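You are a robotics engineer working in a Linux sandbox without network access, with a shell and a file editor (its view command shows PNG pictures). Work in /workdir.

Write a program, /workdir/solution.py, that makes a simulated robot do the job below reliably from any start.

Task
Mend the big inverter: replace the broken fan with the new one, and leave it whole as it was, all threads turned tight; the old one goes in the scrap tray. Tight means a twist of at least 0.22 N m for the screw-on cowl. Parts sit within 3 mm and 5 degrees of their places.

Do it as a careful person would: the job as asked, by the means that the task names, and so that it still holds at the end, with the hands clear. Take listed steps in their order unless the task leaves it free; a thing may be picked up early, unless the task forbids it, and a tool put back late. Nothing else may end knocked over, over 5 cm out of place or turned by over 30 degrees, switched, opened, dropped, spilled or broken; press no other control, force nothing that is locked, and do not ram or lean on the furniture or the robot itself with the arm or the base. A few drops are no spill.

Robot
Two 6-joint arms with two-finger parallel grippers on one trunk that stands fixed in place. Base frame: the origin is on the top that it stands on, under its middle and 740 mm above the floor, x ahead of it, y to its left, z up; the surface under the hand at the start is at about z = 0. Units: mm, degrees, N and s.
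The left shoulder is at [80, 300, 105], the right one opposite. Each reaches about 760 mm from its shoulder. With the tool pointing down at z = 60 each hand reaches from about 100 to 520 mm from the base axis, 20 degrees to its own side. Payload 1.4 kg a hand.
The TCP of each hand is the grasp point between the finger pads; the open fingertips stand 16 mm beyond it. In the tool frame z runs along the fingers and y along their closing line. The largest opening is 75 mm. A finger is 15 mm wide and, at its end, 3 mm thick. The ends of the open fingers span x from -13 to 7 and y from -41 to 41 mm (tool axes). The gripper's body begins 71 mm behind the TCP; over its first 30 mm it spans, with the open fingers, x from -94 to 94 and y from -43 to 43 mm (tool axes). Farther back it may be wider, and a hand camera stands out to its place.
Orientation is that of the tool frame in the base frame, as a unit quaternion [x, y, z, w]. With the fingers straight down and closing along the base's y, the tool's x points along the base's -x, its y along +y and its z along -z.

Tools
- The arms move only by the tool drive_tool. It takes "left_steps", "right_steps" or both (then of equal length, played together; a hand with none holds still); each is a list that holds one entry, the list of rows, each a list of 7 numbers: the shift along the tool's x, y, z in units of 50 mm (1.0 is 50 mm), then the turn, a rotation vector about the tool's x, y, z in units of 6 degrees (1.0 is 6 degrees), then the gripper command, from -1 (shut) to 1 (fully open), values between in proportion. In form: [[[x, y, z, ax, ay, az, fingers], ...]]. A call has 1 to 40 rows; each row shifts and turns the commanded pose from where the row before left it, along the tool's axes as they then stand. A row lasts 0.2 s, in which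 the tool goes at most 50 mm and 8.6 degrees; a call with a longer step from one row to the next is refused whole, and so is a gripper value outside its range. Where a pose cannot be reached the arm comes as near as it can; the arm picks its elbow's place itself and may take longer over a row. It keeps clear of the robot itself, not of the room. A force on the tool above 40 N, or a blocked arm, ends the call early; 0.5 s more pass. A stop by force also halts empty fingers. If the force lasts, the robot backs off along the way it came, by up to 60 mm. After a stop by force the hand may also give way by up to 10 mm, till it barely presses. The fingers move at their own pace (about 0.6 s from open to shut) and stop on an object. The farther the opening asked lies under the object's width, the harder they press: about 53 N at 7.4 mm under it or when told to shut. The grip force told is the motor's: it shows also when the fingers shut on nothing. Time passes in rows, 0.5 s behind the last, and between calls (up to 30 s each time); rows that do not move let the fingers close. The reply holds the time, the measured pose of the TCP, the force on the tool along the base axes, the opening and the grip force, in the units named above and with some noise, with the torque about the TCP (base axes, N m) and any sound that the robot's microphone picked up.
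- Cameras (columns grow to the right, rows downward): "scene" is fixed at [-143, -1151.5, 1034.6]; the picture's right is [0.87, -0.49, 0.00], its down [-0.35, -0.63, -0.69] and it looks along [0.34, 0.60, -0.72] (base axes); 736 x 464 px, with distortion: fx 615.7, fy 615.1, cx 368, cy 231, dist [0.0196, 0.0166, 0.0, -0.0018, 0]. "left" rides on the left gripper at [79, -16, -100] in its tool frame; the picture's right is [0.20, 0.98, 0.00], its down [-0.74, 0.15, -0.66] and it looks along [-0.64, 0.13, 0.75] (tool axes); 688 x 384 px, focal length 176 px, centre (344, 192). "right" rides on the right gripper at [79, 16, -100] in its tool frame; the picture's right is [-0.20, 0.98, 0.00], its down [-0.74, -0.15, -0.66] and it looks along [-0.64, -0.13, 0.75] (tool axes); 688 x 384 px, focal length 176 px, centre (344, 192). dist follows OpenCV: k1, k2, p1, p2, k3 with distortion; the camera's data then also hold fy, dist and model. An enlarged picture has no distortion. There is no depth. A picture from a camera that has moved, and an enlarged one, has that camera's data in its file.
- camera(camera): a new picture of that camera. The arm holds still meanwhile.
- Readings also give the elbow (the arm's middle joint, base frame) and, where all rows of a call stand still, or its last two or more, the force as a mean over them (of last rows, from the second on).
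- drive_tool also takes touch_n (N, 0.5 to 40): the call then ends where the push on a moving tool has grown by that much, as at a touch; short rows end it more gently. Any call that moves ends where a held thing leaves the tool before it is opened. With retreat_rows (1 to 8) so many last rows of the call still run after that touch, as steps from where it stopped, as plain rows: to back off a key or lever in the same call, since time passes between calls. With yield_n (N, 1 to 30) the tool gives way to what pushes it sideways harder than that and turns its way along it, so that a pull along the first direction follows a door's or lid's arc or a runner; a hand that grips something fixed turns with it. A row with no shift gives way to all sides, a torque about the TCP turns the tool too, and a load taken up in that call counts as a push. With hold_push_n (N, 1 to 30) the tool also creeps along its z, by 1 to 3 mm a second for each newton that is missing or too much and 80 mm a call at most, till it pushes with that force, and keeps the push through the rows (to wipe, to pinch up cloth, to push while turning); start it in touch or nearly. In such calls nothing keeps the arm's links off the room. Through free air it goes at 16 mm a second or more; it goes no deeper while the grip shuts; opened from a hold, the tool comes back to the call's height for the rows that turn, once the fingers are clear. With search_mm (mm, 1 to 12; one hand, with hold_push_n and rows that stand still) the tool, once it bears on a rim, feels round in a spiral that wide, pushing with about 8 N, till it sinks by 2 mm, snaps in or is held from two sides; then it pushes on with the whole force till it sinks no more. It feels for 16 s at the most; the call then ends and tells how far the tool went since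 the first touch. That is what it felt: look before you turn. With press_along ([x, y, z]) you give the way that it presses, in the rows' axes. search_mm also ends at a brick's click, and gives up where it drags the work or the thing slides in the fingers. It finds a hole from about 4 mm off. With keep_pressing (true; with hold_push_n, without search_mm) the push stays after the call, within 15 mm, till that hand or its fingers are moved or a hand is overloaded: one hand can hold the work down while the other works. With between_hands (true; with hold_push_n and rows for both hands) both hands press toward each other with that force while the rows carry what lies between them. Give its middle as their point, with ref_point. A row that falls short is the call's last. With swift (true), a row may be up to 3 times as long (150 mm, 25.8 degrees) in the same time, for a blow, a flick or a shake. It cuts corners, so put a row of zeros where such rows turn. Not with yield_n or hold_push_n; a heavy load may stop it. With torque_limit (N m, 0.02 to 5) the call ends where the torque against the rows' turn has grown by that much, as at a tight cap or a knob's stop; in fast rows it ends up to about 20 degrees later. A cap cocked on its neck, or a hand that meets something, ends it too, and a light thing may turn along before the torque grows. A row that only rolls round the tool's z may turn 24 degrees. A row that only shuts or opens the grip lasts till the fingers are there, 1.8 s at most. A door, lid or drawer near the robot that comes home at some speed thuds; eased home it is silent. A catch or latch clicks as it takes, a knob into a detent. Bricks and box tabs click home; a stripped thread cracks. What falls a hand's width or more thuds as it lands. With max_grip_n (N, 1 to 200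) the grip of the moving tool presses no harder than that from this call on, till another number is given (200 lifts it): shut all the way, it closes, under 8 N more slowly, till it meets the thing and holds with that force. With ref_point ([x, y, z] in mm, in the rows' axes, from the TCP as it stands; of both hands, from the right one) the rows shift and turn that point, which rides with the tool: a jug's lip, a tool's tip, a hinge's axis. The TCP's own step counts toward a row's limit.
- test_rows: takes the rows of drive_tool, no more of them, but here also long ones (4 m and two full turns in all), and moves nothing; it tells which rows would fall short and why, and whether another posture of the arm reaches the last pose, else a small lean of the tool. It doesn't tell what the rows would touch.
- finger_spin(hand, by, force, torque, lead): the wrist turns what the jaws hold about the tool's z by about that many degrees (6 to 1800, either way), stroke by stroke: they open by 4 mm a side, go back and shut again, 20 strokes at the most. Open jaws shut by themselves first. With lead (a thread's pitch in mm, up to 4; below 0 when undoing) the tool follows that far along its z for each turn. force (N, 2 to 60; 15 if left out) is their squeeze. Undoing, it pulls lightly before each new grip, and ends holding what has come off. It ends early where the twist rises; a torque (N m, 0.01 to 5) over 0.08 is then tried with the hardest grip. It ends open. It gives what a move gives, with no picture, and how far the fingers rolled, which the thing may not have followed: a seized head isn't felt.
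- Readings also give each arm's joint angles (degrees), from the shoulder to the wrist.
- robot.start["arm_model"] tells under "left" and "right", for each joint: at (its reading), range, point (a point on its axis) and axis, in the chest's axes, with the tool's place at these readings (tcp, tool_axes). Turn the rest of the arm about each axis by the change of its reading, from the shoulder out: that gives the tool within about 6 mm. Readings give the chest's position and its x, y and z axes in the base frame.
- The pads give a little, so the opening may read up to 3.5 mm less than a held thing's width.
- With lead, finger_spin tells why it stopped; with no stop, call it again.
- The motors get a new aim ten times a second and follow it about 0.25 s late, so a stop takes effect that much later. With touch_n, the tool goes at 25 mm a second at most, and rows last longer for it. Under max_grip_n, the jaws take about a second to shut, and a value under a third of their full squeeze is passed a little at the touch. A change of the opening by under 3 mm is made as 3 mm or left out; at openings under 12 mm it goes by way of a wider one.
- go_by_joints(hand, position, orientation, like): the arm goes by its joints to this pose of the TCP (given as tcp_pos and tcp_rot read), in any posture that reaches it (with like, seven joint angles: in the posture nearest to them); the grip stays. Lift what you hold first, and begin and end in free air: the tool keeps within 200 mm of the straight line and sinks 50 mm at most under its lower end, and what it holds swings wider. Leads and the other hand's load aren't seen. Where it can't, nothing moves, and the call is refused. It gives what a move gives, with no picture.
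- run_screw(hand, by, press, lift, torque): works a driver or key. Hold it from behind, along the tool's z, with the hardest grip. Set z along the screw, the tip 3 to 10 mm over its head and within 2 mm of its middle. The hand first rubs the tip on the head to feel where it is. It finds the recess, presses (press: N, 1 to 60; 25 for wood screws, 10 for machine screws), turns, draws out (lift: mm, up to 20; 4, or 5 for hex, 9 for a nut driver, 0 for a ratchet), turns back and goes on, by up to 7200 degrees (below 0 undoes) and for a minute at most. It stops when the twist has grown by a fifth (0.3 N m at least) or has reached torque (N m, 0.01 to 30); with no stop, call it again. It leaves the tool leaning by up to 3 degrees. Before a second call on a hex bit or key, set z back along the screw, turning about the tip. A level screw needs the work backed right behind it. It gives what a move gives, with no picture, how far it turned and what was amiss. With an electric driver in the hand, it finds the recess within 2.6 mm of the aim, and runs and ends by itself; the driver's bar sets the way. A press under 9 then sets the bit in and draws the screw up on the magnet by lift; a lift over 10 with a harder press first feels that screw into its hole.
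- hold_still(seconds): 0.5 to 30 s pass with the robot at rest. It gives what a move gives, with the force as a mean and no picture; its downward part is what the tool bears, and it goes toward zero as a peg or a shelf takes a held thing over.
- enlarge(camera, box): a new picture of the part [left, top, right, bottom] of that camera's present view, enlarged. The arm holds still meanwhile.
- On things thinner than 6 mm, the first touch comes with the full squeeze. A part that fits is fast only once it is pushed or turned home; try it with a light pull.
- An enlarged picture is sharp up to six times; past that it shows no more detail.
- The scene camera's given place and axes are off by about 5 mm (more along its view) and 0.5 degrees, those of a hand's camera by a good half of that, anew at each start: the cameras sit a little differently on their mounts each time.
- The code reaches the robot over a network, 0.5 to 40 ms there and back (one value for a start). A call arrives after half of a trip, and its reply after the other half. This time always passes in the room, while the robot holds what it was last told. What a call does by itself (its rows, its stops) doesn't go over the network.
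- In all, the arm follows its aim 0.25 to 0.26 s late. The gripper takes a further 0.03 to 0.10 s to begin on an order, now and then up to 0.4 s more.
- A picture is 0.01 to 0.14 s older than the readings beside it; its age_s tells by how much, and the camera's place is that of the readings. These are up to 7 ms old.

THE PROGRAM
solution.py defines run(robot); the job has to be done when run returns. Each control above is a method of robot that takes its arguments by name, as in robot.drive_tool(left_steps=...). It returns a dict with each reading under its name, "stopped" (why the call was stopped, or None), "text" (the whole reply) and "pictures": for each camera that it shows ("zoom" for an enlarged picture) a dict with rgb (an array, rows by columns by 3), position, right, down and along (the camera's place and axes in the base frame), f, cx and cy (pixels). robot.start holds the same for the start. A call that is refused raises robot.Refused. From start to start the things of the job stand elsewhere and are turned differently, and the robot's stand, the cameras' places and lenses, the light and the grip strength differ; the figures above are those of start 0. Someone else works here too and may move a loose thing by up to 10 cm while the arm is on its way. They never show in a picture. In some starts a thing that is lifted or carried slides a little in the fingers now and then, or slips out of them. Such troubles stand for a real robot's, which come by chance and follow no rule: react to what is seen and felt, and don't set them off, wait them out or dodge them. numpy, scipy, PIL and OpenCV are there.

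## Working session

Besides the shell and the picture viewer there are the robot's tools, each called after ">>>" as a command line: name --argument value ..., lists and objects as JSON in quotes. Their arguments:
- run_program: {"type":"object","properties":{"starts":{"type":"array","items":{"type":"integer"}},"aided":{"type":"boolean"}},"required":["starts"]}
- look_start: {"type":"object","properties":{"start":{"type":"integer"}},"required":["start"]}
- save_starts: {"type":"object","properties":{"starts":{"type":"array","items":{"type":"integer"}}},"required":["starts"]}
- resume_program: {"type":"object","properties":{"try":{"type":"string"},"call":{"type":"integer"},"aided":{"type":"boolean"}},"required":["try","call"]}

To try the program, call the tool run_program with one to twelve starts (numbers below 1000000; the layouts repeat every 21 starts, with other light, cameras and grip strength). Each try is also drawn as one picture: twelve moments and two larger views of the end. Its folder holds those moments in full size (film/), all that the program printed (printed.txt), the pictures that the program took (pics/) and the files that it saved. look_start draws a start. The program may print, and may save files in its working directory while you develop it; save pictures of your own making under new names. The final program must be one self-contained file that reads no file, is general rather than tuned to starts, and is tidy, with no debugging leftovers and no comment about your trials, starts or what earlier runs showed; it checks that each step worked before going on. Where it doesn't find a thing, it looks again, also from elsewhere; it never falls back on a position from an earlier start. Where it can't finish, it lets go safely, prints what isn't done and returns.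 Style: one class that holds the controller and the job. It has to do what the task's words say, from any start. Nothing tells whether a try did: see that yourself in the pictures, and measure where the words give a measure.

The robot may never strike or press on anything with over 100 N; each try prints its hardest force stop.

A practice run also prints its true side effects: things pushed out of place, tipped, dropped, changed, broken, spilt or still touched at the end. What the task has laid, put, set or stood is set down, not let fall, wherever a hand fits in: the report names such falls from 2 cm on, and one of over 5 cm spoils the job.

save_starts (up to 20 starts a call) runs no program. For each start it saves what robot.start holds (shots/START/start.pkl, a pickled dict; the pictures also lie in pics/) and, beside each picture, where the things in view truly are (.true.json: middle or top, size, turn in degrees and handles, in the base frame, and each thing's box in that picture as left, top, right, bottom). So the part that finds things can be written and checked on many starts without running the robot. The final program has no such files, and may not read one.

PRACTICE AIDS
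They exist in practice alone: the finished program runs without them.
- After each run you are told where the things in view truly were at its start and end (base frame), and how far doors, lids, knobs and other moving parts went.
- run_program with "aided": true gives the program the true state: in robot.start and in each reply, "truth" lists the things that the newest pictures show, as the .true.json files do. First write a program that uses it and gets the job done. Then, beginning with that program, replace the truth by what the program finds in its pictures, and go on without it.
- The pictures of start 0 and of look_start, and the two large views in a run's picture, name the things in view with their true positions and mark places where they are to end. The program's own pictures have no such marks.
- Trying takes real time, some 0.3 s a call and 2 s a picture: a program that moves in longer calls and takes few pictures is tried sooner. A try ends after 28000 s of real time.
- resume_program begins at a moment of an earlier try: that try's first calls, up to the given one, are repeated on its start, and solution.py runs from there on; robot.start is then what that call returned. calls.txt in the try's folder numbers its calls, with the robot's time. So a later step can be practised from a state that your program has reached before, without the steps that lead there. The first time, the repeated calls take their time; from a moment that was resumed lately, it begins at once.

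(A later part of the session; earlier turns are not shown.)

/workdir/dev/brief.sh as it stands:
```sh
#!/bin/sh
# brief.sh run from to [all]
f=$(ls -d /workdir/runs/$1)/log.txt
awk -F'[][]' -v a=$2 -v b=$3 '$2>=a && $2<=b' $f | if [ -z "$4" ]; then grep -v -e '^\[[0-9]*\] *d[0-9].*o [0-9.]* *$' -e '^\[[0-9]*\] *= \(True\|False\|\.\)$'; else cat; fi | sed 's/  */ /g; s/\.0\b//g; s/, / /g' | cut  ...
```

>>> run_program --starts '[10,11,12,13,14,15,16,17,18,19,20,2]' --aided true

```text
start 10: the program ran to its end; ended at 561 s after 673 calls; force stops 0; side effects: none; picture: runs/023_start10/film.png
truly, at the start (base frame, mm): big inverter middle [277.0, -156.0, 49.0], turned -162.0 degrees; new fan middle [299.0, 188.0, 21.0], turned -85.0 degrees; screw-on cowl middle [234.0, -170.0, 118.0], turned -162.0 degrees; mend scrap top [422.0, -478.0, 4.0], turned -72.0 degrees; scrap tray middle [422.0, -478.0, 15.0], turned -72.0 degrees; leaflet middle [646.0, -137.0, 203.0], turned -89.0 degrees
truly, at the end (base frame, mm): big inverter middle [277.0, -156.0, 49.0], turned -162.0 degrees; dust filter middle [236.0, -170.0, 102.0], turned -162.0 degrees; screw-on cowl middle [198.0, 55.0, 32.0], turned 118.0 degrees; broken fan middle [421.0, -476.0, 25.0], turned 107.0 degrees; mend scrap top [422.0, -478.0, 4.0], turned -72.0 degrees; scrap tray middle [422.0, -478.0, 15.0], turned -72.0 degrees; leaflet middle [646.0, -137.0, 203.0], turned -89.0 degrees
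Setback: the cowl was not found.
Setback: the cowl was not found.
Setback: the cowl was not found.
Setback: the cowl was not found.
Not done: screw the cowl on tight.

start 11: the program ran to its end; ended at 799 s after 661 calls; force stops 0; side effects: none; picture: runs/023_start11/film.png
truly, at the start (base frame, mm): big inverter middle [402.0, 321.0, 49.0], turned -89.0 degrees; new fan middle [190.0, 200.0, 21.0], turned 48.0 degrees; screw-on cowl middle [403.0, 276.0, 118.0], turned -89.0 degrees; mend scrap top [414.0, -150.0, 4.0], turned -72.0 degrees; scrap tray middle [414.0, -150.0, 15.0], turned -72.0 degrees
truly, at the end (base frame, mm): big inverter middle [402.0, 320.0, 49.0], turned -89.0 degrees; screw-on cowl middle [403.0, 275.0, 118.0], turned -89.0 degrees; broken fan middle [414.0, -150.0, 25.0], turned -163.0 degrees; mend scrap top [414.0, -150.0, 4.0], turned -72.0 degrees; scrap tray middle [414.0, -150.0, 15.0], turned -72.0 degrees; leaflet middle [650.0, 179.0, 203.0], turned -89.0 degrees
Setback: the old fan was not seen well enough to calibrate the right arm.
Setback: the cowl was not where it had been.
Setback: the cowl was not where it had been.

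start 12: the program ran to its end; ended at 562 s after 451 calls; force stops 0; side effects: none; picture: runs/023_start12/film.png
truly, at the start (base frame, mm): big inverter middle [359.0, -201.0, 49.0], turned -92.0 degrees; new fan middle [121.0, -170.0, 21.0], turned 103.0 degrees; screw-on cowl middle [358.0, -246.0, 118.0], turned -92.0 degrees; mend scrap top [296.0, -593.0, 4.0], turned -76.0 degrees; scrap tray middle [296.0, -593.0, 15.0], turned -76.0 degrees
truly, at the end (base frame, mm): big inverter middle [359.0, -201.0, 49.0], turned -92.0 degrees; screw-on cowl middle [358.0, -246.0, 118.0], turned -78.0 degrees; broken fan middle [298.0, -593.0, 25.0], turned -167.0 degrees; mend scrap top [296.0, -593.0, 4.0], turned -76.0 degrees; scrap tray middle [296.0, -593.0, 15.0], turned -76.0 degrees; leaflet middle [654.0, -362.0, 203.0], turned -90.0 degrees

start 13: the program ran to its end; ended at 579 s after 483 calls; force stops 0; side effects: none; picture: runs/023_start13/film.png
truly, at the start (base frame, mm): big inverter middle [280.0, -311.0, 49.0], turned -124.0 degrees; new fan middle [309.0, -71.0, 21.0], turned -132.0 degrees; screw-on cowl middle [255.0, -348.0, 118.0], turned -124.0 degrees; mend scrap top [227.0, -573.0, 4.0], turned -55.0 degrees; leaflet middle [649.0, -361.0, 203.0], turned -87.0 degrees; scrap tray middle [227.0, -573.0, 15.0], turned -55.0 degrees
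truly, at the end (base frame, mm): big inverter middle [281.0, -311.0, 49.0], turned -124.0 degrees; screw-on cowl middle [255.0, -348.0, 118.0], turned -109.0 degrees; broken fan middle [227.0, -574.0, 25.0], turned -146.0 degrees; mend scrap top [227.0, -573.0, 4.0], turned -55.0 degrees; scrap tray middle [227.0, -573.0, 15.0], turned -55.0 degrees; leaflet middle [649.0, -361.0, 203.0], turned -87.0 degrees

start 14: the program ran to its end; ended at 695 s after 555 calls; force stops 0; side effects: none; picture: runs/023_start14/film.png
truly, at the start (base frame, mm): big inverter middle [358.0, -151.0, 49.0], turned -91.0 degrees; new fan middle [298.0, 196.0, 21.0], turned 77.0 degrees; screw-on cowl middle [358.0, -196.0, 118.0], turned -91.0 degrees; mend scrap top [365.0, -539.0, 4.0], turned -119.0 degrees; scrap tray middle [365.0, -539.0, 15.0], turned -119.0 degrees; leaflet middle [657.0, -87.0, 203.0], turned -93.0 degrees
truly, at the end (base frame, mm): big inverter middle [358.0, -151.0, 49.0], turned -91.0 degrees; new fan middle [358.0, -196.0, 76.0], turned 90.0 degrees; screw-on cowl middle [358.0, -196.0, 118.0], turned -75.0 degrees; broken fan middle [366.0, -539.0, 25.0], turned -119.0 degrees; mend scrap top [365.0, -539.0, 4.0], turned -119.0 degrees; scrap tray middle [365.0, -539.0, 15.0], turned -119.0 degrees
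Setback: the fingers were stopped above the new fan.
Setback: the fingers were stopped above the new fan.

start 15: the program ran to its end; ended at 638 s after 517 calls; force stops 0; side effects: none; picture: runs/023_start15/film.png
truly, at the start (base frame, mm): big inverter middle [422.0, -299.0, 49.0], turned -94.0 degrees; new fan middle [396.0, -97.0, 21.0], turned -176.0 degrees; screw-on cowl middle [420.0, -344.0, 118.0], turned -94.0 degrees; mend scrap top [225.0, -608.0, 4.0], turned -117.0 degrees; scrap tray middle [225.0, -608.0, 15.0], turned -117.0 degrees
truly, at the end (base frame, mm): big inverter middle [423.0, -299.0, 49.0], turned -94.0 degrees; screw-on cowl middle [420.0, -344.0, 118.0], turned -94.0 degrees; broken fan middle [224.0, -608.0, 25.0], turned -117.0 degrees; mend scrap top [225.0, -608.0, 4.0], turned -117.0 degrees; scrap tray middle [225.0, -608.0, 15.0], turned -117.0 degrees; leaflet middle [656.0, -277.0, 203.0], turned -90.0 degrees
Setback: the fingers missed the new fan.
Setback: the fingers missed the new fan.
Setback: the cowl was not where it had been.
Setback: the cowl was not where it had been.

start 16: the program ran to its end; ended at 569 s after 473 calls; force stops 0; side effects: none; picture: runs/023_start16/film.png
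truly, at the start (base frame, mm): big inverter middle [339.0, 321.0, 49.0], turned -53.0 degrees; new fan middle [314.0, 627.0, 21.0], turned -174.0 degrees; screw-on cowl middle [366.0, 285.0, 118.0], turned -53.0 degrees; mend scrap top [307.0, -79.0, 4.0], turned -75.0 degrees; scrap tray middle [307.0, -79.0, 15.0], turned -75.0 degrees; leaflet middle [645.0, 218.0, 203.0], turned -92.0 degrees
truly, at the end (base frame, mm): big inverter middle [339.0, 321.0, 49.0], turned -53.0 degrees; new fan middle [366.0, 285.0, 76.0], turned 127.0 degrees; screw-on cowl middle [366.0, 285.0, 118.0], turned -153.0 degrees; broken fan middle [308.0, -82.0, 25.0], turned -61.0 degrees; mend scrap top [307.0, -79.0, 4.0], turned -75.0 degrees; scrap tray middle [307.0, -79.0, 15.0], turned -75.0 degrees; leaflet middle [645.0, 218.0, 203.0], turned -92.0 degrees

start 17: the program ran to its end; ended at 631 s after 508 calls; force stops 0; side effects: none; picture: runs/023_start17/film.png
truly, at the start (base frame, mm): big inverter middle [362.0, -145.0, 49.0], turned -111.0 degrees; new fan middle [376.0, 176.0, 21.0], turned 48.0 degrees; screw-on cowl middle [346.0, -187.0, 118.0], turned -111.0 degrees; mend scrap top [333.0, -451.0, 4.0], turned -124.0 degrees; scrap tray middle [333.0, -451.0, 15.0], turned -124.0 degrees; leaflet middle [654.0, -52.0, 203.0], turned -93.0 degrees
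truly, at the end (base frame, mm): big inverter middle [362.0, -145.0, 49.0], turned -111.0 degrees; new fan middle [346.0, -187.0, 76.0], turned 70.0 degrees; screw-on cowl middle [346.0, -187.0, 118.0], turned -66.0 degrees; broken fan middle [334.0, -450.0, 25.0], turned 146.0 degrees; mend scrap top [333.0, -451.0, 4.0], turned -124.0 degrees; scrap tray middle [333.0, -451.0, 15.0], turned -124.0 degrees

start 18: the program ran to its end; ended at 547 s after 437 calls; force stops 0; side effects: none; picture: runs/023_start18/film.png
truly, at the start (base frame, mm): big inverter middle [298.0, -240.0, 49.0], turned -133.0 degrees; new fan middle [181.0, -28.0, 21.0], turned 113.0 degrees; screw-on cowl middle [267.0, -273.0, 118.0], turned -133.0 degrees; mend scrap top [229.0, -643.0, 4.0], turned -109.0 degrees; leaflet middle [633.0, -240.0, 203.0], turned -90.0 degrees; scrap tray middle [229.0, -643.0, 15.0], turned -109.0 degrees
truly, at the end (base frame, mm): big inverter middle [298.0, -240.0, 49.0], turned -133.0 degrees; screw-on cowl middle [267.0, -273.0, 118.0], turned -178.0 degrees; broken fan middle [227.0, -645.0, 25.0], turned 160.0 degrees; mend scrap top [229.0, -643.0, 4.0], turned -109.0 degrees; scrap tray middle [229.0, -643.0, 15.0], turned -109.0 degrees; leaflet middle [633.0, -240.0, 203.0], turned -90.0 degrees

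start 19: the program ran to its end; ended at 610 s after 478 calls; force stops 0; side effects: none; picture: runs/023_start19/film.png
truly, at the start (base frame, mm): big inverter middle [375.0, -279.0, 49.0], turned -94.0 degrees; new fan middle [174.0, -92.0, 21.0], turned 16.0 degrees; screw-on cowl middle [372.0, -324.0, 118.0], turned -94.0 degrees; mend scrap top [294.0, -622.0, 4.0], turned -53.0 degrees; leaflet middle [647.0, -354.0, 203.0], turned -94.0 degrees; scrap tray middle [294.0, -622.0, 15.0], turned -53.0 degrees
truly, at the end (base frame, mm): big inverter middle [375.0, -280.0, 49.0], turned -94.0 degrees; screw-on cowl middle [372.0, -324.0, 118.0], turned -95.0 degrees; broken fan middle [293.0, -623.0, 25.0], turned -143.0 degrees; mend scrap top [294.0, -622.0, 4.0], turned -53.0 degrees; scrap tray middle [294.0, -622.0, 15.0], turned -53.0 degrees; leaflet middle [647.0, -354.0, 203.0], turned -94.0 degrees
Setback: the cowl was not where it had been.

start 20: the program ran to its end; ended at 562 s after 445 calls; force stops 0; side effects: none; picture: runs/023_start20/film.png
truly, at the start (base frame, mm): big inverter middle [364.0, -264.0, 49.0], turned -90.0 degrees; new fan middle [261.0, -74.0, 21.0], turned 36.0 degrees; screw-on cowl middle [364.0, -309.0, 118.0], turned -23.0 degrees; mend scrap top [311.0, -551.0, 4.0], turned -91.0 degrees; scrap tray middle [311.0, -551.0, 15.0], turned -91.0 degrees; leaflet middle [641.0, -268.0, 203.0], turned -90.0 degrees
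truly, at the end (base frame, mm): big inverter middle [364.0, -264.0, 49.0], turned -90.0 degrees; screw-on cowl middle [364.0, -309.0, 118.0], turned -90.0 degrees; broken fan middle [310.0, -553.0, 25.0], turned -91.0 degrees; mend scrap top [311.0, -551.0, 4.0], turned -91.0 degrees; scrap tray middle [311.0, -551.0, 15.0], turned -91.0 degrees; leaflet middle [641.0, -268.0, 203.0], turned -90.0 degrees

start 2: the program ran to its end; ended at 598 s after 478 calls; force stops 0; side effects: none; picture: runs/023_start2/film.png
truly, at the start (base frame, mm): big inverter middle [338.0, -162.0, 49.0], turned -58.0 degrees; new fan middle [451.0, 57.0, 21.0], turned 173.0 degrees; screw-on cowl middle [362.0, -200.0, 118.0], turned -58.0 degrees; mend scrap top [431.0, -522.0, 4.0], turned -104.0 degrees; scrap tray middle [431.0, -522.0, 15.0], turned -104.0 degrees; leaflet middle [650.0, -243.0, 203.0], turned -91.0 degrees
truly, at the end (base frame, mm): big inverter middle [338.0, -162.0, 49.0], turned -58.0 degrees; new fan middle [362.0, -200.0, 76.0], turned 122.0 degrees; screw-on cowl middle [362.0, -200.0, 118.0], turned -74.0 degrees; broken fan middle [433.0, -522.0, 25.0], turned -104.0 degrees; mend scrap top [431.0, -522.0, 4.0], turned -104.0 degrees; scrap tray middle [431.0, -522.0, 15.0], turned -104.0 degrees; leaflet middle [650.0, -243.0, 203.0], turned -91.0 degrees
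Setback: the new fan slipped out of the hand.
```

```bash
cd /workdir; grep -n -E 'STEP|PRINT' runs/023_start10/log.txt | cut -c1-100 | head -20; awk '/STEP fit_cowl/{f=1} f' runs/023_start10/log.txt | grep -E 'v[0-9]+ |search|look|approach' | sed 's/  */ /g; s/\.0\b//g; s/, / /g' | cut -c1-150 | head -24; grep -E 'v[0-9]+ cowl' runs/023_start10/log.txt | sed 's/  */ /g; s/\.0\b//g; s/, / /g' | sed -n 16,22p | cut -c1-150
```

```text
1:[0] STEP survey real 0s
58:[37] PRINT Done: find the parts.
59:[37] STEP remove_cowl real 52s
322:[211] PRINT Setback: the cowl was not found.
324:[211] PRINT Done: take the cowl off.
325:[211] STEP remove_filter real 336s
395:[255] PRINT Done: take the filter out.
396:[255] STEP scrap_old_fan real 391s
467:[299] PRINT Done: scrap the old fan.
468:[299] STEP fit_new_fan real 450s
535:[347] PRINT Done: fit the new fan.
536:[347] STEP fit_filter real 510s
604:[389] PRINT Done: put the filter back.
605:[389] STEP fit_cowl real 558s
735:[483] PRINT Setback: the cowl was not found.
866:[577] PRINT Setback: the cowl was not found.
999:[673] PRINT Setback: the cowl was not found.
1001:[673] PRINT Not done: screw the cowl on tight.
[390] approach right <242.3 -29.2 64.9 y-22.5 l20> 32
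[394] look right cowl
[395] v97 cowl FAIL <256.1 -43.5 2.3 y80.8 l0.2> 0.26 34 truth ([198 55] -20 118 155)
[395] search cowl (0 88)
[397] v98 cowl FAIL <235.1 39.7 -2.6 y70.2 l0.5> 0.30 39 truth ([198 55] -20 118 155)
[398] v99 cowl FAIL <312 -62.8 86.7 y79 l0.7> 0.23 21 truth ([198 55] -20 118 155)
[399] v100 cowl FAIL <180.5 -135.4 89.1 y79.7 l0.5> 0.25 33 truth ([198 55] -20 118 155)
[401] v101 cowl FAIL <303.4 -38.2 84.9 y71.2 l0.1> 0.15 24 truth ([198 55] -20 118 155)
[402] v102 cowl FAIL <277.7 -56.3 -0.5 y86.1 l0.1> 0.08 8 truth ([198 55] -20 118 155)
[403] v103 cowl FAIL <285.1 -34.1 0.8 y82.1 l0.1> 0.09 12 truth ([198 55] -20 118 155)
[408] v104 cowl FAIL <180 69.9 0.4 y72.8 l0.8> 0.26 40 truth ([198 55] -20 118 155)
[409] v105 cowl FAIL <206.4 -74 90.4 y79.3 l0.3> 0.31 29 truth ([198 55] -20 118 155)
[410] v106 cowl FAIL <452.7 -57.4 88.8 y68.9 l0.7> 0.15 19 truth ([198 55] -20 118 155)
[412] v107 cowl FAIL <210.4 64.9 87.4 y71.1 l0.2> 0.13 21 truth ([198 55] -20 118 155)
[413] v108 cowl FAIL <222 91.8 -0.1 y74.1 l0.1> 0.09 15 truth ([198 55] -20 118 155)
[414] v109 cowl FAIL <234.6 -147.9 88.1 y74.5 l0.1> 0.13 21 truth ([198 55] -20 118 155)
[419] v110 cowl FAIL <205.8 62.2 -1.9 y66.7 l0.5> 0.32 48 truth ([198 55] -20 118 155)
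[420] v111 cowl FAIL <185.8 -48.8 86.3 y77.3 l0.7> 0.33 26 truth ([198 55] -20 118 155)
[421] v112 cowl FAIL <436.4 -200.6 88.9 y69.1 l0.4> 0.16 20 truth ([198 55] -20 118 155)
[423] v113 cowl FAIL <180.6 48.7 -2.5 y84.8 l0.1> 0.12 20 truth ([198 55] -20 118 155)
[424] v114 cowl FAIL <159.5 35.6 87.2 y68.4 l0.2> 0.12 20 truth ([198 55] -20 118 155)
[425] v115 cowl FAIL <227.7 -166.7 88.7 y81.3 l0.2> 0.11 18 truth ([198 55] -20 118 155)
[429] v116 cowl FAIL <228.8 -171 88.7 y71.7 l0.3> 0.16 24 truth ([198 55] -20 118 155)
[430] v117 cowl FAIL <445.5 -73.9 85.8 y82.6 l1.1> 0.18 23 truth ([198 55] -20 118 155)
[122] v19 cowl OK <242.6 -166.3 132.4 y82.2 l1.7> 0.97 122 ('slid' array([-0.2 0.2 0.1 0.1 -0.3 -0. ])) truth ([239 -168] 130 -97 2)
[128] v20 cowl FAIL <178 55 -0.9 y78.6 l0.4> 0.31 48 truth ([198 55] -20 118 155)
[129] v21 cowl FAIL <213.7 -13.3 86.6 y67.8 l0.1> 0.26 40 truth ([198 55] -20 118 155)
[130] v22 cowl FAIL <474.8 -154.5 87.9 y70.6 l0.5> 0.16 19 truth ([198 55] -20 118 155)
[132] v23 cowl FAIL <258.4 -149.8 -0.3 y72.5 l0> 0.08 4 truth ([198 55] -20 118 155)
[133] v24 cowl FAIL <220.1 -156.8 86.6 y82.1 l0.1> 0.07 12 truth ([198 55] -20 118 155)
[134] v25 cowl FAIL <316.3 -66.9 88 y84.8 l0.1> 0.13 21 truth ([198 55] -20 118 155)
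```

```bash
cd /workdir && for s in 11 14 15 19; do echo == $s; grep -B7 -E 'PRINT Setback' runs/023_start$s/log.txt | grep -v -E 'TRUTH|= (True|False)' | sed 's/  */ /g; s/\.0\b//g; s/, / /g' | cut -c1-150 | grep -E 'v[0-9]+ |PRINT|STOP|clasp' | head -14; done
```

```text
== 11
[289] v50 old fan FAIL <231.3 78.1 23.8 y-118.3 l2.7> 0.25 22 truth ([277 117] 0 -148 0)
[291] v51 old fan FAIL <73.2 247.9 17.7 y-143.5 l3.5> 0.48 32 truth ([277 117] 0 -148 0)
[292] v52 old fan FAIL <185.3 252.6 6.5 y-132.3 l6.1> 0.53 17 truth ([277 117] 0 -148 0)
[293] v53 old fan OK <270.2 144.1 10.3 y-144.2 l4> 0.86 64 truth ([277 117] 0 -148 0)
[293] PRINT Setback: the old fan was not seen well enough to calibrate the right arm.
[569] v86 cowl OK <404.9 268.6 88.4 y-125.7 l0.2> 0.88 122 truth ([403 275] 88 -107 0)
[572] v87 cowl OK <405.9 268.6 88.5 y-107.8 l0.1> 0.88 132 truth ([403 275] 88 -107 0)
[572] PRINT Setback: the cowl was not where it had been.
[618] v92 cowl OK <405.2 268.7 86.6 y-42.8 l0.1> 0.86 102 truth ([403 275] 86 -24 0)
[621] v93 cowl OK <405.6 268.6 86 y-6.7 l0.3> 0.85 129 truth ([403 275] 86 -24 0)
[621] PRINT Setback: the cowl was not where it had been.
== 14
[243] PRINT Setback: the fingers were stopped above the new fan.
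[262] PRINT Setback: the fingers were stopped above the new fan.
== 15
[232] clasp right new fan <-0 -1.7 45.3 y90 l10>
[234] PRINT Setback: the fingers missed the new fan.
[247] clasp right new fan <-0 -1.7 45.3 y90 l10>
[249] PRINT Setback: the fingers missed the new fan.
[382] v52 cowl OK <423.1 -345.7 92 y50.3 l0.1> 0.89 117 truth ([420 -344] 91 -112 0)
[385] v53 cowl OK <423.5 -345.4 91.3 y68.1 l0.1> 0.92 139 truth ([420 -344] 91 -112 0)
[385] PRINT Setback: the cowl was not where it had been.
[423] v57 cowl OK <423.5 -345.5 90.4 y-135 l0> 0.89 118 truth ([420 -344] 90 63 0)
[426] v58 cowl OK <423.5 -345.1 89.7 y-117.1 l0.2> 0.93 140 truth ([420 -344] 90 63 0)
[426] PRINT Setback: the cowl was not where it had been.
== 19
[400] v57 cowl OK <370.7 -326.3 89.5 y138.1 l0.2> 0.90 108 truth ([372 -324] 89 -5 0)
[403] v58 cowl OK <371 -326.2 89.2 y174 l0.2> 0.91 138 truth ([372 -324] 89 -5 0)
[403] PRINT Setback: the cowl was not where it had been.
```

```bash
cd /workdir && dev/brief.sh 023_start10 116 128 all | cut -c1-170; ls runs/023_start10/pics | sed -n 1,200p | awk -F_ '$1>=120 && $1<=130' | grep png | tr '\n' ' '
```

```text
[116] d1 <230.6 -168.3 157.5 y-9.1 l19.6> e [-1.6 -1. 0.6 -0.2 0.3 -1.8] F [0.7 1.6 2.4] Tz -0.04 o 74.9 
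[117] d1 <233 -168.9 157 y-7.8 l20.2> e [ 0.4 -1.3 0.2 -0.2 -0.4 -0.2] F [0.8 1.9 2.7] Tz -0.03 o 74.9 
[117] clasp right cowl <-3.4 0 64.9 y0 l20>
[118] d1 <233.8 -168.4 156.8 y-7.6 l20.5> e [ 0.8 -0.3 -0. 0. -0.5 0.2] F [0.7 1.8 2.3] Tz 0.02 o 13.2 
[118] twist 90.39
[119] d16 <236.1 -170.6 157.5 y81.4 l19.9> e [ 0.4 0.7 -0.1 -0. -0.1 -1.3] F [-3.9 0.1 -2.3] Tz -0.05 o 13.2 
[119] = .
[120] d7 <238.3 -169.9 170.7 y82.6 l20.3> e [ 2. 0.8 -0.8 -0. -0.9 1.1] F [-0.7 -1 -3.4] Tz 0.07 o 13.2 
[121] d4 <240.7 -168.5 197.3 y82.8 l20.7> e [ 2.2 1.7 -1.3 0.3 -0.7 0.1] F [-1.4 -2.3 -3.7] Tz -0.03 o 13.2 
[121] check_load right
[122] v19 cowl OK <242.6 -166.3 132.4 y82.2 l1.7> 0.97 122 ('slid' array([-0.2 0.2 0.1 0.1 -0.3 -0. ])) truth ([239 -168] 130 -97 2)
[122] set_down right .
[122] approach right <229.2 28.8 64.9 y60 l20.3> 72
[124] d9 <244.4 -30.7 203 y67.8 l19> e [ 16.2 -59.3 5.4 -1.7 -0.7 7.3] F [-0.3 0.4 -0.5] Tz 0.01 o 0 STOP row 7 the held thing left the tool; the comma 
[124] find_fallen right
[125] d1 <244.3 -30.7 203 y67.8 l19> e [-0.1 0. 0. -0. -0. 0. ] F [-0.8 0.1 0.9] Tz 0 o 74.9 
[126] d2 <246.2 -27.8 218.5 y67.9 l20> e [ 1.7 3. 0.7 0.9 -0.5 0.1] F [-2.1 -3.5 -2.9] Tz 0.01 o 74.9 
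[126] search cowl (0 88)
[126] scan right cowl (0 88) <245.4 -30.5 0 y67.5 l0>
[128] v20 cowl FAIL <178 55 -0.9 y78.6 l0.4> 0.31 48 truth ([198 55] -20 118 155)
125_zoom.png 
```

```bash
cd /workdir && dev/brief.sh 023_start14 222 275 all | cut -c1-170 | head -50
```

```text
[222] d2 <364 -539.7 56 y-29.3 l10.9> e [ 0.3 -1.1 8.1 -0.5 -0.1 -0.3] F [-4.9 4.8 -1.8] Tz 0.01 o 35 STOP row 2 the force on the tool changed by as muc 
[223] d4 <364.2 -539.8 55.8 y-29.3 l11> e [ 0.7 -1. 13.7 -0.4 -0.3 -0.2] F [-2.3 1.6 1.2] Tz 0.02 o 35 STOP row 4 the force on the tool changed by as muc 
[223] = -0.36
[224] d1 <365.2 -540.6 55.6 y-29.3 l10.9> e [ 0. -2.1 -0.2 0.1 -0. -0.1] F [-4.2 4.1 -1.6] Tz -0.01 o 50.9 
[225] d6 <366.7 -542.3 89.1 y-29.4 l10.7> e [ 1.2 -2.1 -1.5 0.1 0.2 -0.1] F [-1.1 2.1 -2.2] Tz -0.04 o 50.9 
[225] look right old fan
[226] v34 old fan OK <363.5 -539.6 8.7 y-119.2 l0.9> 0.83 90 truth ([366 -539] 4 -119 0)
[226] = True
[226] PRINT Done: scrap the old fan.
[226] STEP fit_new_fan real 362s
[226] insert new fan ((0 0) (180 0))
[226] fetch new fan .
[226] plan new fan ((<361.5 -194.8 57.1 y-90.6 l0.1> 0) (<361.5 -194.8 57.1 y89.4 l0.1> 0))
[226] = (right <-5 0 44.2 y0 l30> None)
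[227] d1 <365.8 -541.6 89.3 y-29.4 l10.5> e [ 0.6 -0.9 -1.4 0.2 0.4 -0.1] F [0.5 -1 -0.7] Tz -0.08 o 28.9 
[227] approach right <308.7 189.4 44.2 y77.5 l30> 32
[229] d4 <367.5 -544.9 138.4 y-29.6 l11.2> e [ 1.6 -3.5 1.2 -0.4 -0.6 -0.4] F [-3.9 4.5 -3.1] Tz -0.03 o 28.9 
[230] d35 <309.9 183.1 146 y76.6 l31.2> e [-1.1 -5.2 8.8 0.2 0.1 -0.5] F [-4.9 -8.2 -3.2] Tz -0.06 o 28.9 
[231] d2 <310.7 194.3 138.6 y77.6 l31.9> e [ 1.2 5.2 1.4 0.8 -0.4 -0. ] F [-3 -6.5 -3.1] Tz -0.08 o 28.9 
[232] d1 <307.5 188.1 131.7 y77.4 l29.9> e [-0.4 -1.7 -5.8 -1. 0.5 -0.2] F [3.6 8.2 2.4] Tz -0.09 o 28.9 
[233] d5 <305.8 184.5 69.8 y77.3 l28.2> e [-2.7 -4.9 -6.7 -1.7 0.8 0.1] F [4.6 10 2.9] Tz -0.03 o 28.9 
[234] d2 <308.8 188.7 75.7 y77.5 l30.1> e [-0.5 -0.4 -0.4 0.1 0.1 0.2] F [3.4 8.3 2] Tz -0.06 o 28.9 
[234] = True
[234] look right new fan
[235] v35 new fan OK <302.6 202.4 9 y76.6 l1.4> 0.91 108 truth ([298 196] 0 77 0)
[235] = True
[236] d2 <305.9 195.8 80.3 y77.3 l31.4> e [ 2. 0.5 -0.7 0. -0.4 0.8] F [3.9 6.6 1.1] Tz 0.02 o 28.9 
[237] d1 <306.1 196.1 80.5 y77.3 l31.5> e [ 4.5 -0.4 -0.5 0.1 -0.3 0.7] F [4.4 7.6 0.6] Tz 0.03 o 28.9 ['right hand out of reach approached as far as the arm can: row 1 (
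[237] lower right <301.5 196.5 53.1 y76.4 l31.3>
[238] d2 <306.1 196.1 80.5 y77.3 l31.5> e [ 4.6 -0.5 5.5 0.1 -0.4 0.7] F [4 7.1 1.3] Tz 0.04 o 28.9 ['right hand out of reach approached as far as the arm can: row 2 (row
[239] d3 <306.1 196.1 80.6 y77.3 l31.5> e [ 4.6 -0.5 11.1 0.1 -0.4 0.7] F [4.1 5.9 1.2] Tz 0.02 o 28.9 
[240] d4 <305.3 195.9 79.6 y77.3 l31.3> e [ 3.9 -0.7 15.5 -0. -0.4 0.7] F [4.7 7.9 1.7] Tz 0.02 o 28.9 ['right hand out of reach approached as far as the arm can: row 1 (
[241] d4 <305.2 196 79.6 y77.3 l31.3> e [ 3.7 -0.6 21. -0. -0.3 0.7] F [3.8 7.7 0.4] Tz 0.08 o 28.9 ['right hand out of reach approached as far as the arm can: row 1 (row
[242] d7 <305.1 196 79.7 y77.3 l31.3> e [ 3.5 -0.6 26.6 -0. -0.3 0.7] F [4.6 6.9 0.5] Tz 0.03 o 28.9 ['right hand out of reach approached as far as the arm can: row 1 (ro
[242] = 26.60
[243] d4 <306.3 198.4 110.7 y77.5 l33.1> e [ 1.7 2. 6.3 1.6 -0.8 -0. ] F [-2.6 -6.1 -1.4] Tz 0.02 o 28.9 
[243] PRINT Setback: the fingers were stopped above the new fan.
[243] TRUTH [('big inverter' [358 -151] 0 -91 0) ('new fan' [298 196] 0 77 0) ('screw-on cowl' [153 -124] 0 -30 0) ('scrap tray' [365 -539] 0 -119 0) ('dust filter' [258 
[243] insert new fan ((0 0) (180 0))
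[243] fetch new fan .
[243] plan new fan ((<361.5 -194.8 57.1 y-90.6 l0.1> 0) (<361.5 -194.8 57.1 y89.4 l0.1> 0))
[243] = (right <-5 0 44.2 y0 l30> None)
[244] d1 <305.7 197.2 110.4 y77.5 l32.8> e [ 1.4 0.7 6. 1.4 -0.6 -0. ] F [-0.7 -2 -0.3] Tz -0.01 o 28.9 
[244] approach right <301.5 196.5 53.1 y76.4 l31.3> 32
[246] d2 <302.7 199.1 118.1 y76.5 l33.3> e [ 0.6 2.8 8. 1.8 -0.7 0. ] F [-3.7 -8 -1.3] Tz 0.01 o 28.9 
[247] d2 <301.6 196.9 109.3 y76.1 l31.3> e [ 0.3 0.3 -1.1 0.1 0.3 0.1] F [-1 -3.1 -0.4] Tz 0.07 o 28.9 
[248] d2 <298.9 191.5 94 y75.8 l29.3> e [-3.4 -4.6 8.6 -1.8 1.2 0. ] F [5.7 9.6 3.2] Tz 0.07 o 28.9 ['right hand out of reach approached as far as the arm can: row 1 (row
[249] d2 <299.1 192 93.8 y75.8 l29.5> e [-1.7 -4.8 8.5 -1.6 1.1 -0.1] F [4.7 9.6 2.6] Tz 0.05 o 28.9 ['right hand out of reach approached as far as the arm can: row 1 (ro
[250] d2 <299.1 192 93.8 y75.8 l29.5> e [-1.9 -4.7 8.5 -1.6 1.1 -0.1] F [4.3 8.1 1.9] Tz 0.02 o 28.9 ['right hand out of reach approached as far as the arm can: row 1 (ro
[251] d2 <299.1 192 93.8 y75.8 l29.5> e [-1.9 -4.7 8.5 -1.6 1.1 -0.1] F [4.7 8.6 2] Tz 0.04 o 28.9 ['right hand out of reach approached as far as the arm can: row 1 (row 
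```

```bash
cd /workdir && grep -h 'out of reach' runs/023_start14/log.txt | head -1 | cut -c150-520; grep -E 'v[0-9]+ new fan' runs/023_start15/log.txt | sed 's/  */ /g; s/\.0\b//g; s/, / /g' | cut -c1-120 | head -8;  dev/brief.sh 023_start11 0 900 | grep -E 'old fan|errors|test' | sed -n 4,60p | grep -E 'v[0-9]|errors|test|plan|= ' | cut -c1-140 | head -32
```

```text
d as far as the arm can: row 1 (row 1: the arm would meet the other arm; short by 5.0 mm and 1.0 degrees)']
[37] v9 new fan OK <399.3 -110 -8.7 y3.1 l1> 1.00 79 truth ([396 -97] 0 -176 0)
[226] v35 new fan OK <400.9 -117.3 1.7 y3.9 l0.5> 0.64 38 truth ([396 -97] 0 -176 0)
[240] v36 new fan OK <399.7 -115.5 3 y3.6 l0.4> 0.66 37 truth ([396 -97] 0 -176 0)
[255] v37 new fan OK <400.6 -94.5 3.4 y3.8 l0.8> 0.85 86 truth ([398 -96] 0 -176 0)
[260] v38 new fan OK <400.2 -94.1 2.2 y3.9 l1> 0.86 104 truth ([398 -96] 0 -176 0)
[271] v39 new fan OK <406.7 -91 46.9 y3.7 l1.3> 0.83 81 ('slid' array([ 0.3 0.3 0.3 -0.3 -0.1 0.4])) truth ([404 -93] 43
[276] v40 new fan OK <426.7 -346.9 106.3 y-94 l0.5> 0.78 76 ('slid' array([-0.3 -0.1 0.6 -0.3 -0.2 -0.2])) truth ([422 -
[27] errors [ 0. 0.2 0. -1.3 0.7 2.4 -4.6 -5.7 2.5 -0.2 2.1 0. -0.1 0.2 -0. ] tips [ 0.2 -2.3 9.5] rms [0.21 0.44 0.25 0.13 0.09 0.08] <405.
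[30] errors [ 0. 0.3 0.1 -1.5 0.7 2.3 -4.8 -6. 3.3 -0.2 2. 0. -0.2 0.2 -0. ] tips [ 0.2 -2.3 9.5] rms [0.19 0.4 0.26 0.12 0.1 0.07] <405.5 2
[210] v38 old fan OK <405.7 270.6 56.1 y-89.3 l0.1> 0.97 78 truth ([403 276] 55 -89 0)
[210] plan old fan .
[216] v39 old fan OK <405.7 269 55.9 y-89.6 l0.1> 0.97 64 truth ([403 276] 55 -89 0)
[229] v40 old fan OK <405.4 269.4 111.2 y-89.4 l0.3> 0.83 69 ('slid' array([ 0.5 -0.2 -0.3 -0.2 0.2 -0.4])) truth ([403 276] 110 -89 0)
[234] v41 old fan OK <230.1 44.2 71.4 y-150.4 l0.6> 0.63 53 ('slid' array([-0.2 -0.  0.2 0.1 -0.3 0.2])) truth ([230 52] 67 -150 1)
[251] v42 old fan OK <230.5 44.2 4.5 y-150.4 l1.1> 0.75 81 truth ([232 53] 0 -150 0)
[251] plan old fan .
[260] v43 old fan FAIL <219 82.8 21.3 y-124.9 l0.8> 0.23 22 truth ([277 117] 0 -148 0)
[266] v44 old fan FAIL <244.1 81.5 10.2 y-93.9 l2.9> 0.26 26 truth ([277 117] 0 -148 0)
[268] v45 old fan FAIL <239.8 84.9 0.1 y-68.6 l3.1> 0.21 21 truth ([277 117] 0 -148 0)
[271] v46 old fan FAIL <263.7 66.8 18 y-143.1 l2.9> 0.27 15 truth ([277 117] 0 -148 0)
[277] v47 old fan FAIL <229.6 81.5 14.1 y-110.4 l7.6> 0.22 21 truth ([277 117] 0 -148 0)
[281] v48 old fan FAIL <263.8 80.7 18.2 y-145.7 l3.1> 0.37 29 truth ([277 117] 0 -148 0)
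[285] v49 old fan FAIL <265.2 60.2 18.9 y-112 l2> 0.24 20 truth ([277 117] 0 -148 0)
[289] v50 old fan FAIL <231.3 78.1 23.8 y-118.3 l2.7> 0.25 22 truth ([277 117] 0 -148 0)
[291] v51 old fan FAIL <73.2 247.9 17.7 y-143.5 l3.5> 0.48 32 truth ([277 117] 0 -148 0)
[292] v52 old fan FAIL <185.3 252.6 6.5 y-132.3 l6.1> 0.53 17 truth ([277 117] 0 -148 0)
[293] v53 old fan OK <270.2 144.1 10.3 y-144.2 l4> 0.86 64 truth ([277 117] 0 -148 0)
[293] plan old fan .
[300] v54 old fan OK <276.6 135.7 6.8 y-144.2 l3.3> 0.96 81 truth ([277 117] 0 -148 0)
[300] errors [ 0. 0.1 0.1 3. -0.2 0. 12.7 -0.4 0. -0.4 0. -1.3 0. 0. -0. ] tips None rms [0 0 0.03 0.15 0.09 0] <280.6 118.7 4.5 y-144.1 l0>
[305] v55 old fan OK <281.6 122.4 5.5 y-144.1 l1.1> 0.83 87 truth ([277 117] 0 -148 0)
[305] errors [-0. 0.1 0.1 3. 0.8 2.6 12.9 0.4 0.4 -0.6 1.8 -1.2 -0. 0. 0. ] tips None rms [0.03 0.05 0.37 0.15 0.13 0.05] <280.4 119.3 4.5 y
[309] v56 old fan OK <280.4 117.2 4.3 y-147.1 l0.8> 0.74 77 truth ([277 117] 0 -148 0)
[309] errors [ 0. 0. 0.1 3. 1. 4.1 12.5 -0.2 -0. -0.2 1.3 -0.9 -0. 0.1 0. ] tips None rms [0.1 0.18 0.31 0.2 0.18 0.15] <280.1 118.4 4.5 y-1
[315] v57 old fan OK <281.2 119.2 5.6 y-148.5 l0.4> 0.94 95 truth ([277 117] 0 -148 0)
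[315] errors [-0. -0. 0.3 2.6 0.9 4.6 11.9 -0.9 -0.4 -1.3 1. -1.3 0.1 0.2 0. ] tips [ 1.2 -0.8 10.9] rms [0.57 0.3 0.48 0.21 0.22 0.14] <280
[322] v58 old fan OK <278.8 119.9 4.4 y-148.8 l0.2> 0.84 89 truth ([277 117] 0 -148 0)
[322] errors [-0. 0.1 0.3 2.4 0.8 4.2 11.3 -1. 0.4 -1.3 0.9 -1.3 0. 0.2 0. ] tips [ 1.2 -0.8 10.9] rms [0.57 0.47 0.45 0.24 0.21 0.13] <279.
[322] plan old fan .
```

```bash
cd /workdir && sed -n 14,52p dev/ov.py | head -42; python3 dev/ov.py 23.15:35 23.15:37 23.11:86 23.11:93 23.15:52 23.19:57
```

```text
    name,v,guesses,offsets,spread,bodies,r,p,t=pickle.load(open(f'{d}/v{n}.pkl','rb'))
    v.rgb=cv2.imdecode(v.rgb,1).astype(np.float32)
    return Record(name=name,view=v,guesses=guesses,offsets=offsets,spread=spread,bodies=bodies,r=r,p=p,t=t)
def draw(view,pose,shape,bodies,img=None,k=1,col=None):
    if img is None: img=cv2.resize(view.rgb.astype(np.uint8),None,fx=k,fy=k,interpolation=cv2.INTER_CUBIC)
    e=visible(view,pose,shape,bodies)
    if len(e)==0: return img
    px,ac=edge_pixels(view,pose,e); f,ac,cl=find_edges(view,pose,e,2)
    good=(abs(((f-px)*ac).sum(1))<1.2)&(cl>0.1)
    for p,g,a in zip(px,good,ac):
        c=col or ((0,255,0) if g else (255,0,255)); q=((p+.5)*k-.5)
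        cv2.circle(img,tuple(np.round(q*16).astype(int).tolist()),20,c,-1,cv2.LINE_AA,4)
    return img
def cov(s,pose): return [(pose,part,-0.8) for part in MODELS[s.name].solids]+list(s.bodies)
def save(imgs,cols=2,path='/workdir/pics/a.png'):
    h=max(i.shape[0] for i in imgs); w=max(i.shape[1] for i in imgs); rows=-(-len(imgs)//cols)
    M=np.zeros((rows*h,cols*w,3),np.uint8)
    for i,im in enumerate(imgs): M[i//cols*h:i//cols*h+im.shape[0],i%cols*w:i%cols*w+im.shape[1]]=im
    cv2.imwrite(path,M[...,::-1])
import os; REDO=os.environ.get('REDO')
_fit=core.fit; LAST=[None]
def f2(*a,**k):
    r=_fit(*a,**k); LAST.append(r); return r
core.fit=f2
def SPREAD(s): return {(5,5,3,0.5,0.5,5):ON_BENCH}.get(tuple(s.spread),s.spread)
def redo(s):
    m=MODELS[s.name]; LAST.clear(); hand=s.spread[1]<1; r=recognise(s.view,m,s.guesses,s.offsets,SPREAD(s),s.bodies,0.5 if hand else 0.6); p,share,count=max(LAST[1::2],key=lambda f:f[1]*f[2]/(f[2]+6))
    return along_bar(s.view,p,m,s.bodies),r is not None,share,count
if __name__=='__main__':
    imgs=[]
    for a in sys.argv[1:]:
        raw=a.endswith('r'); a=a.rstrip('r'); run,n=a.split(':'); s=load(run,n); pose=s.p if s.r is None else s.r; m=MODELS[s.name]
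        if REDO: pose=redo(s)[0]
        im=s.view.rgb.astype(np.uint8).copy()
        if not raw:
            im=draw(s.view,pose,m,s.bodies)
            if m.bar: im=draw(s.view,pose,Record(edges=tinted(PALE,*m.bar)[::2],solids=m.solids),s.bodies,im,col=(255,255,0))
        cv2.putText(im,a+' '+s.name,(5,15),0,.5,(255,255,255),1); imgs.append(im)
    save(imgs)
```

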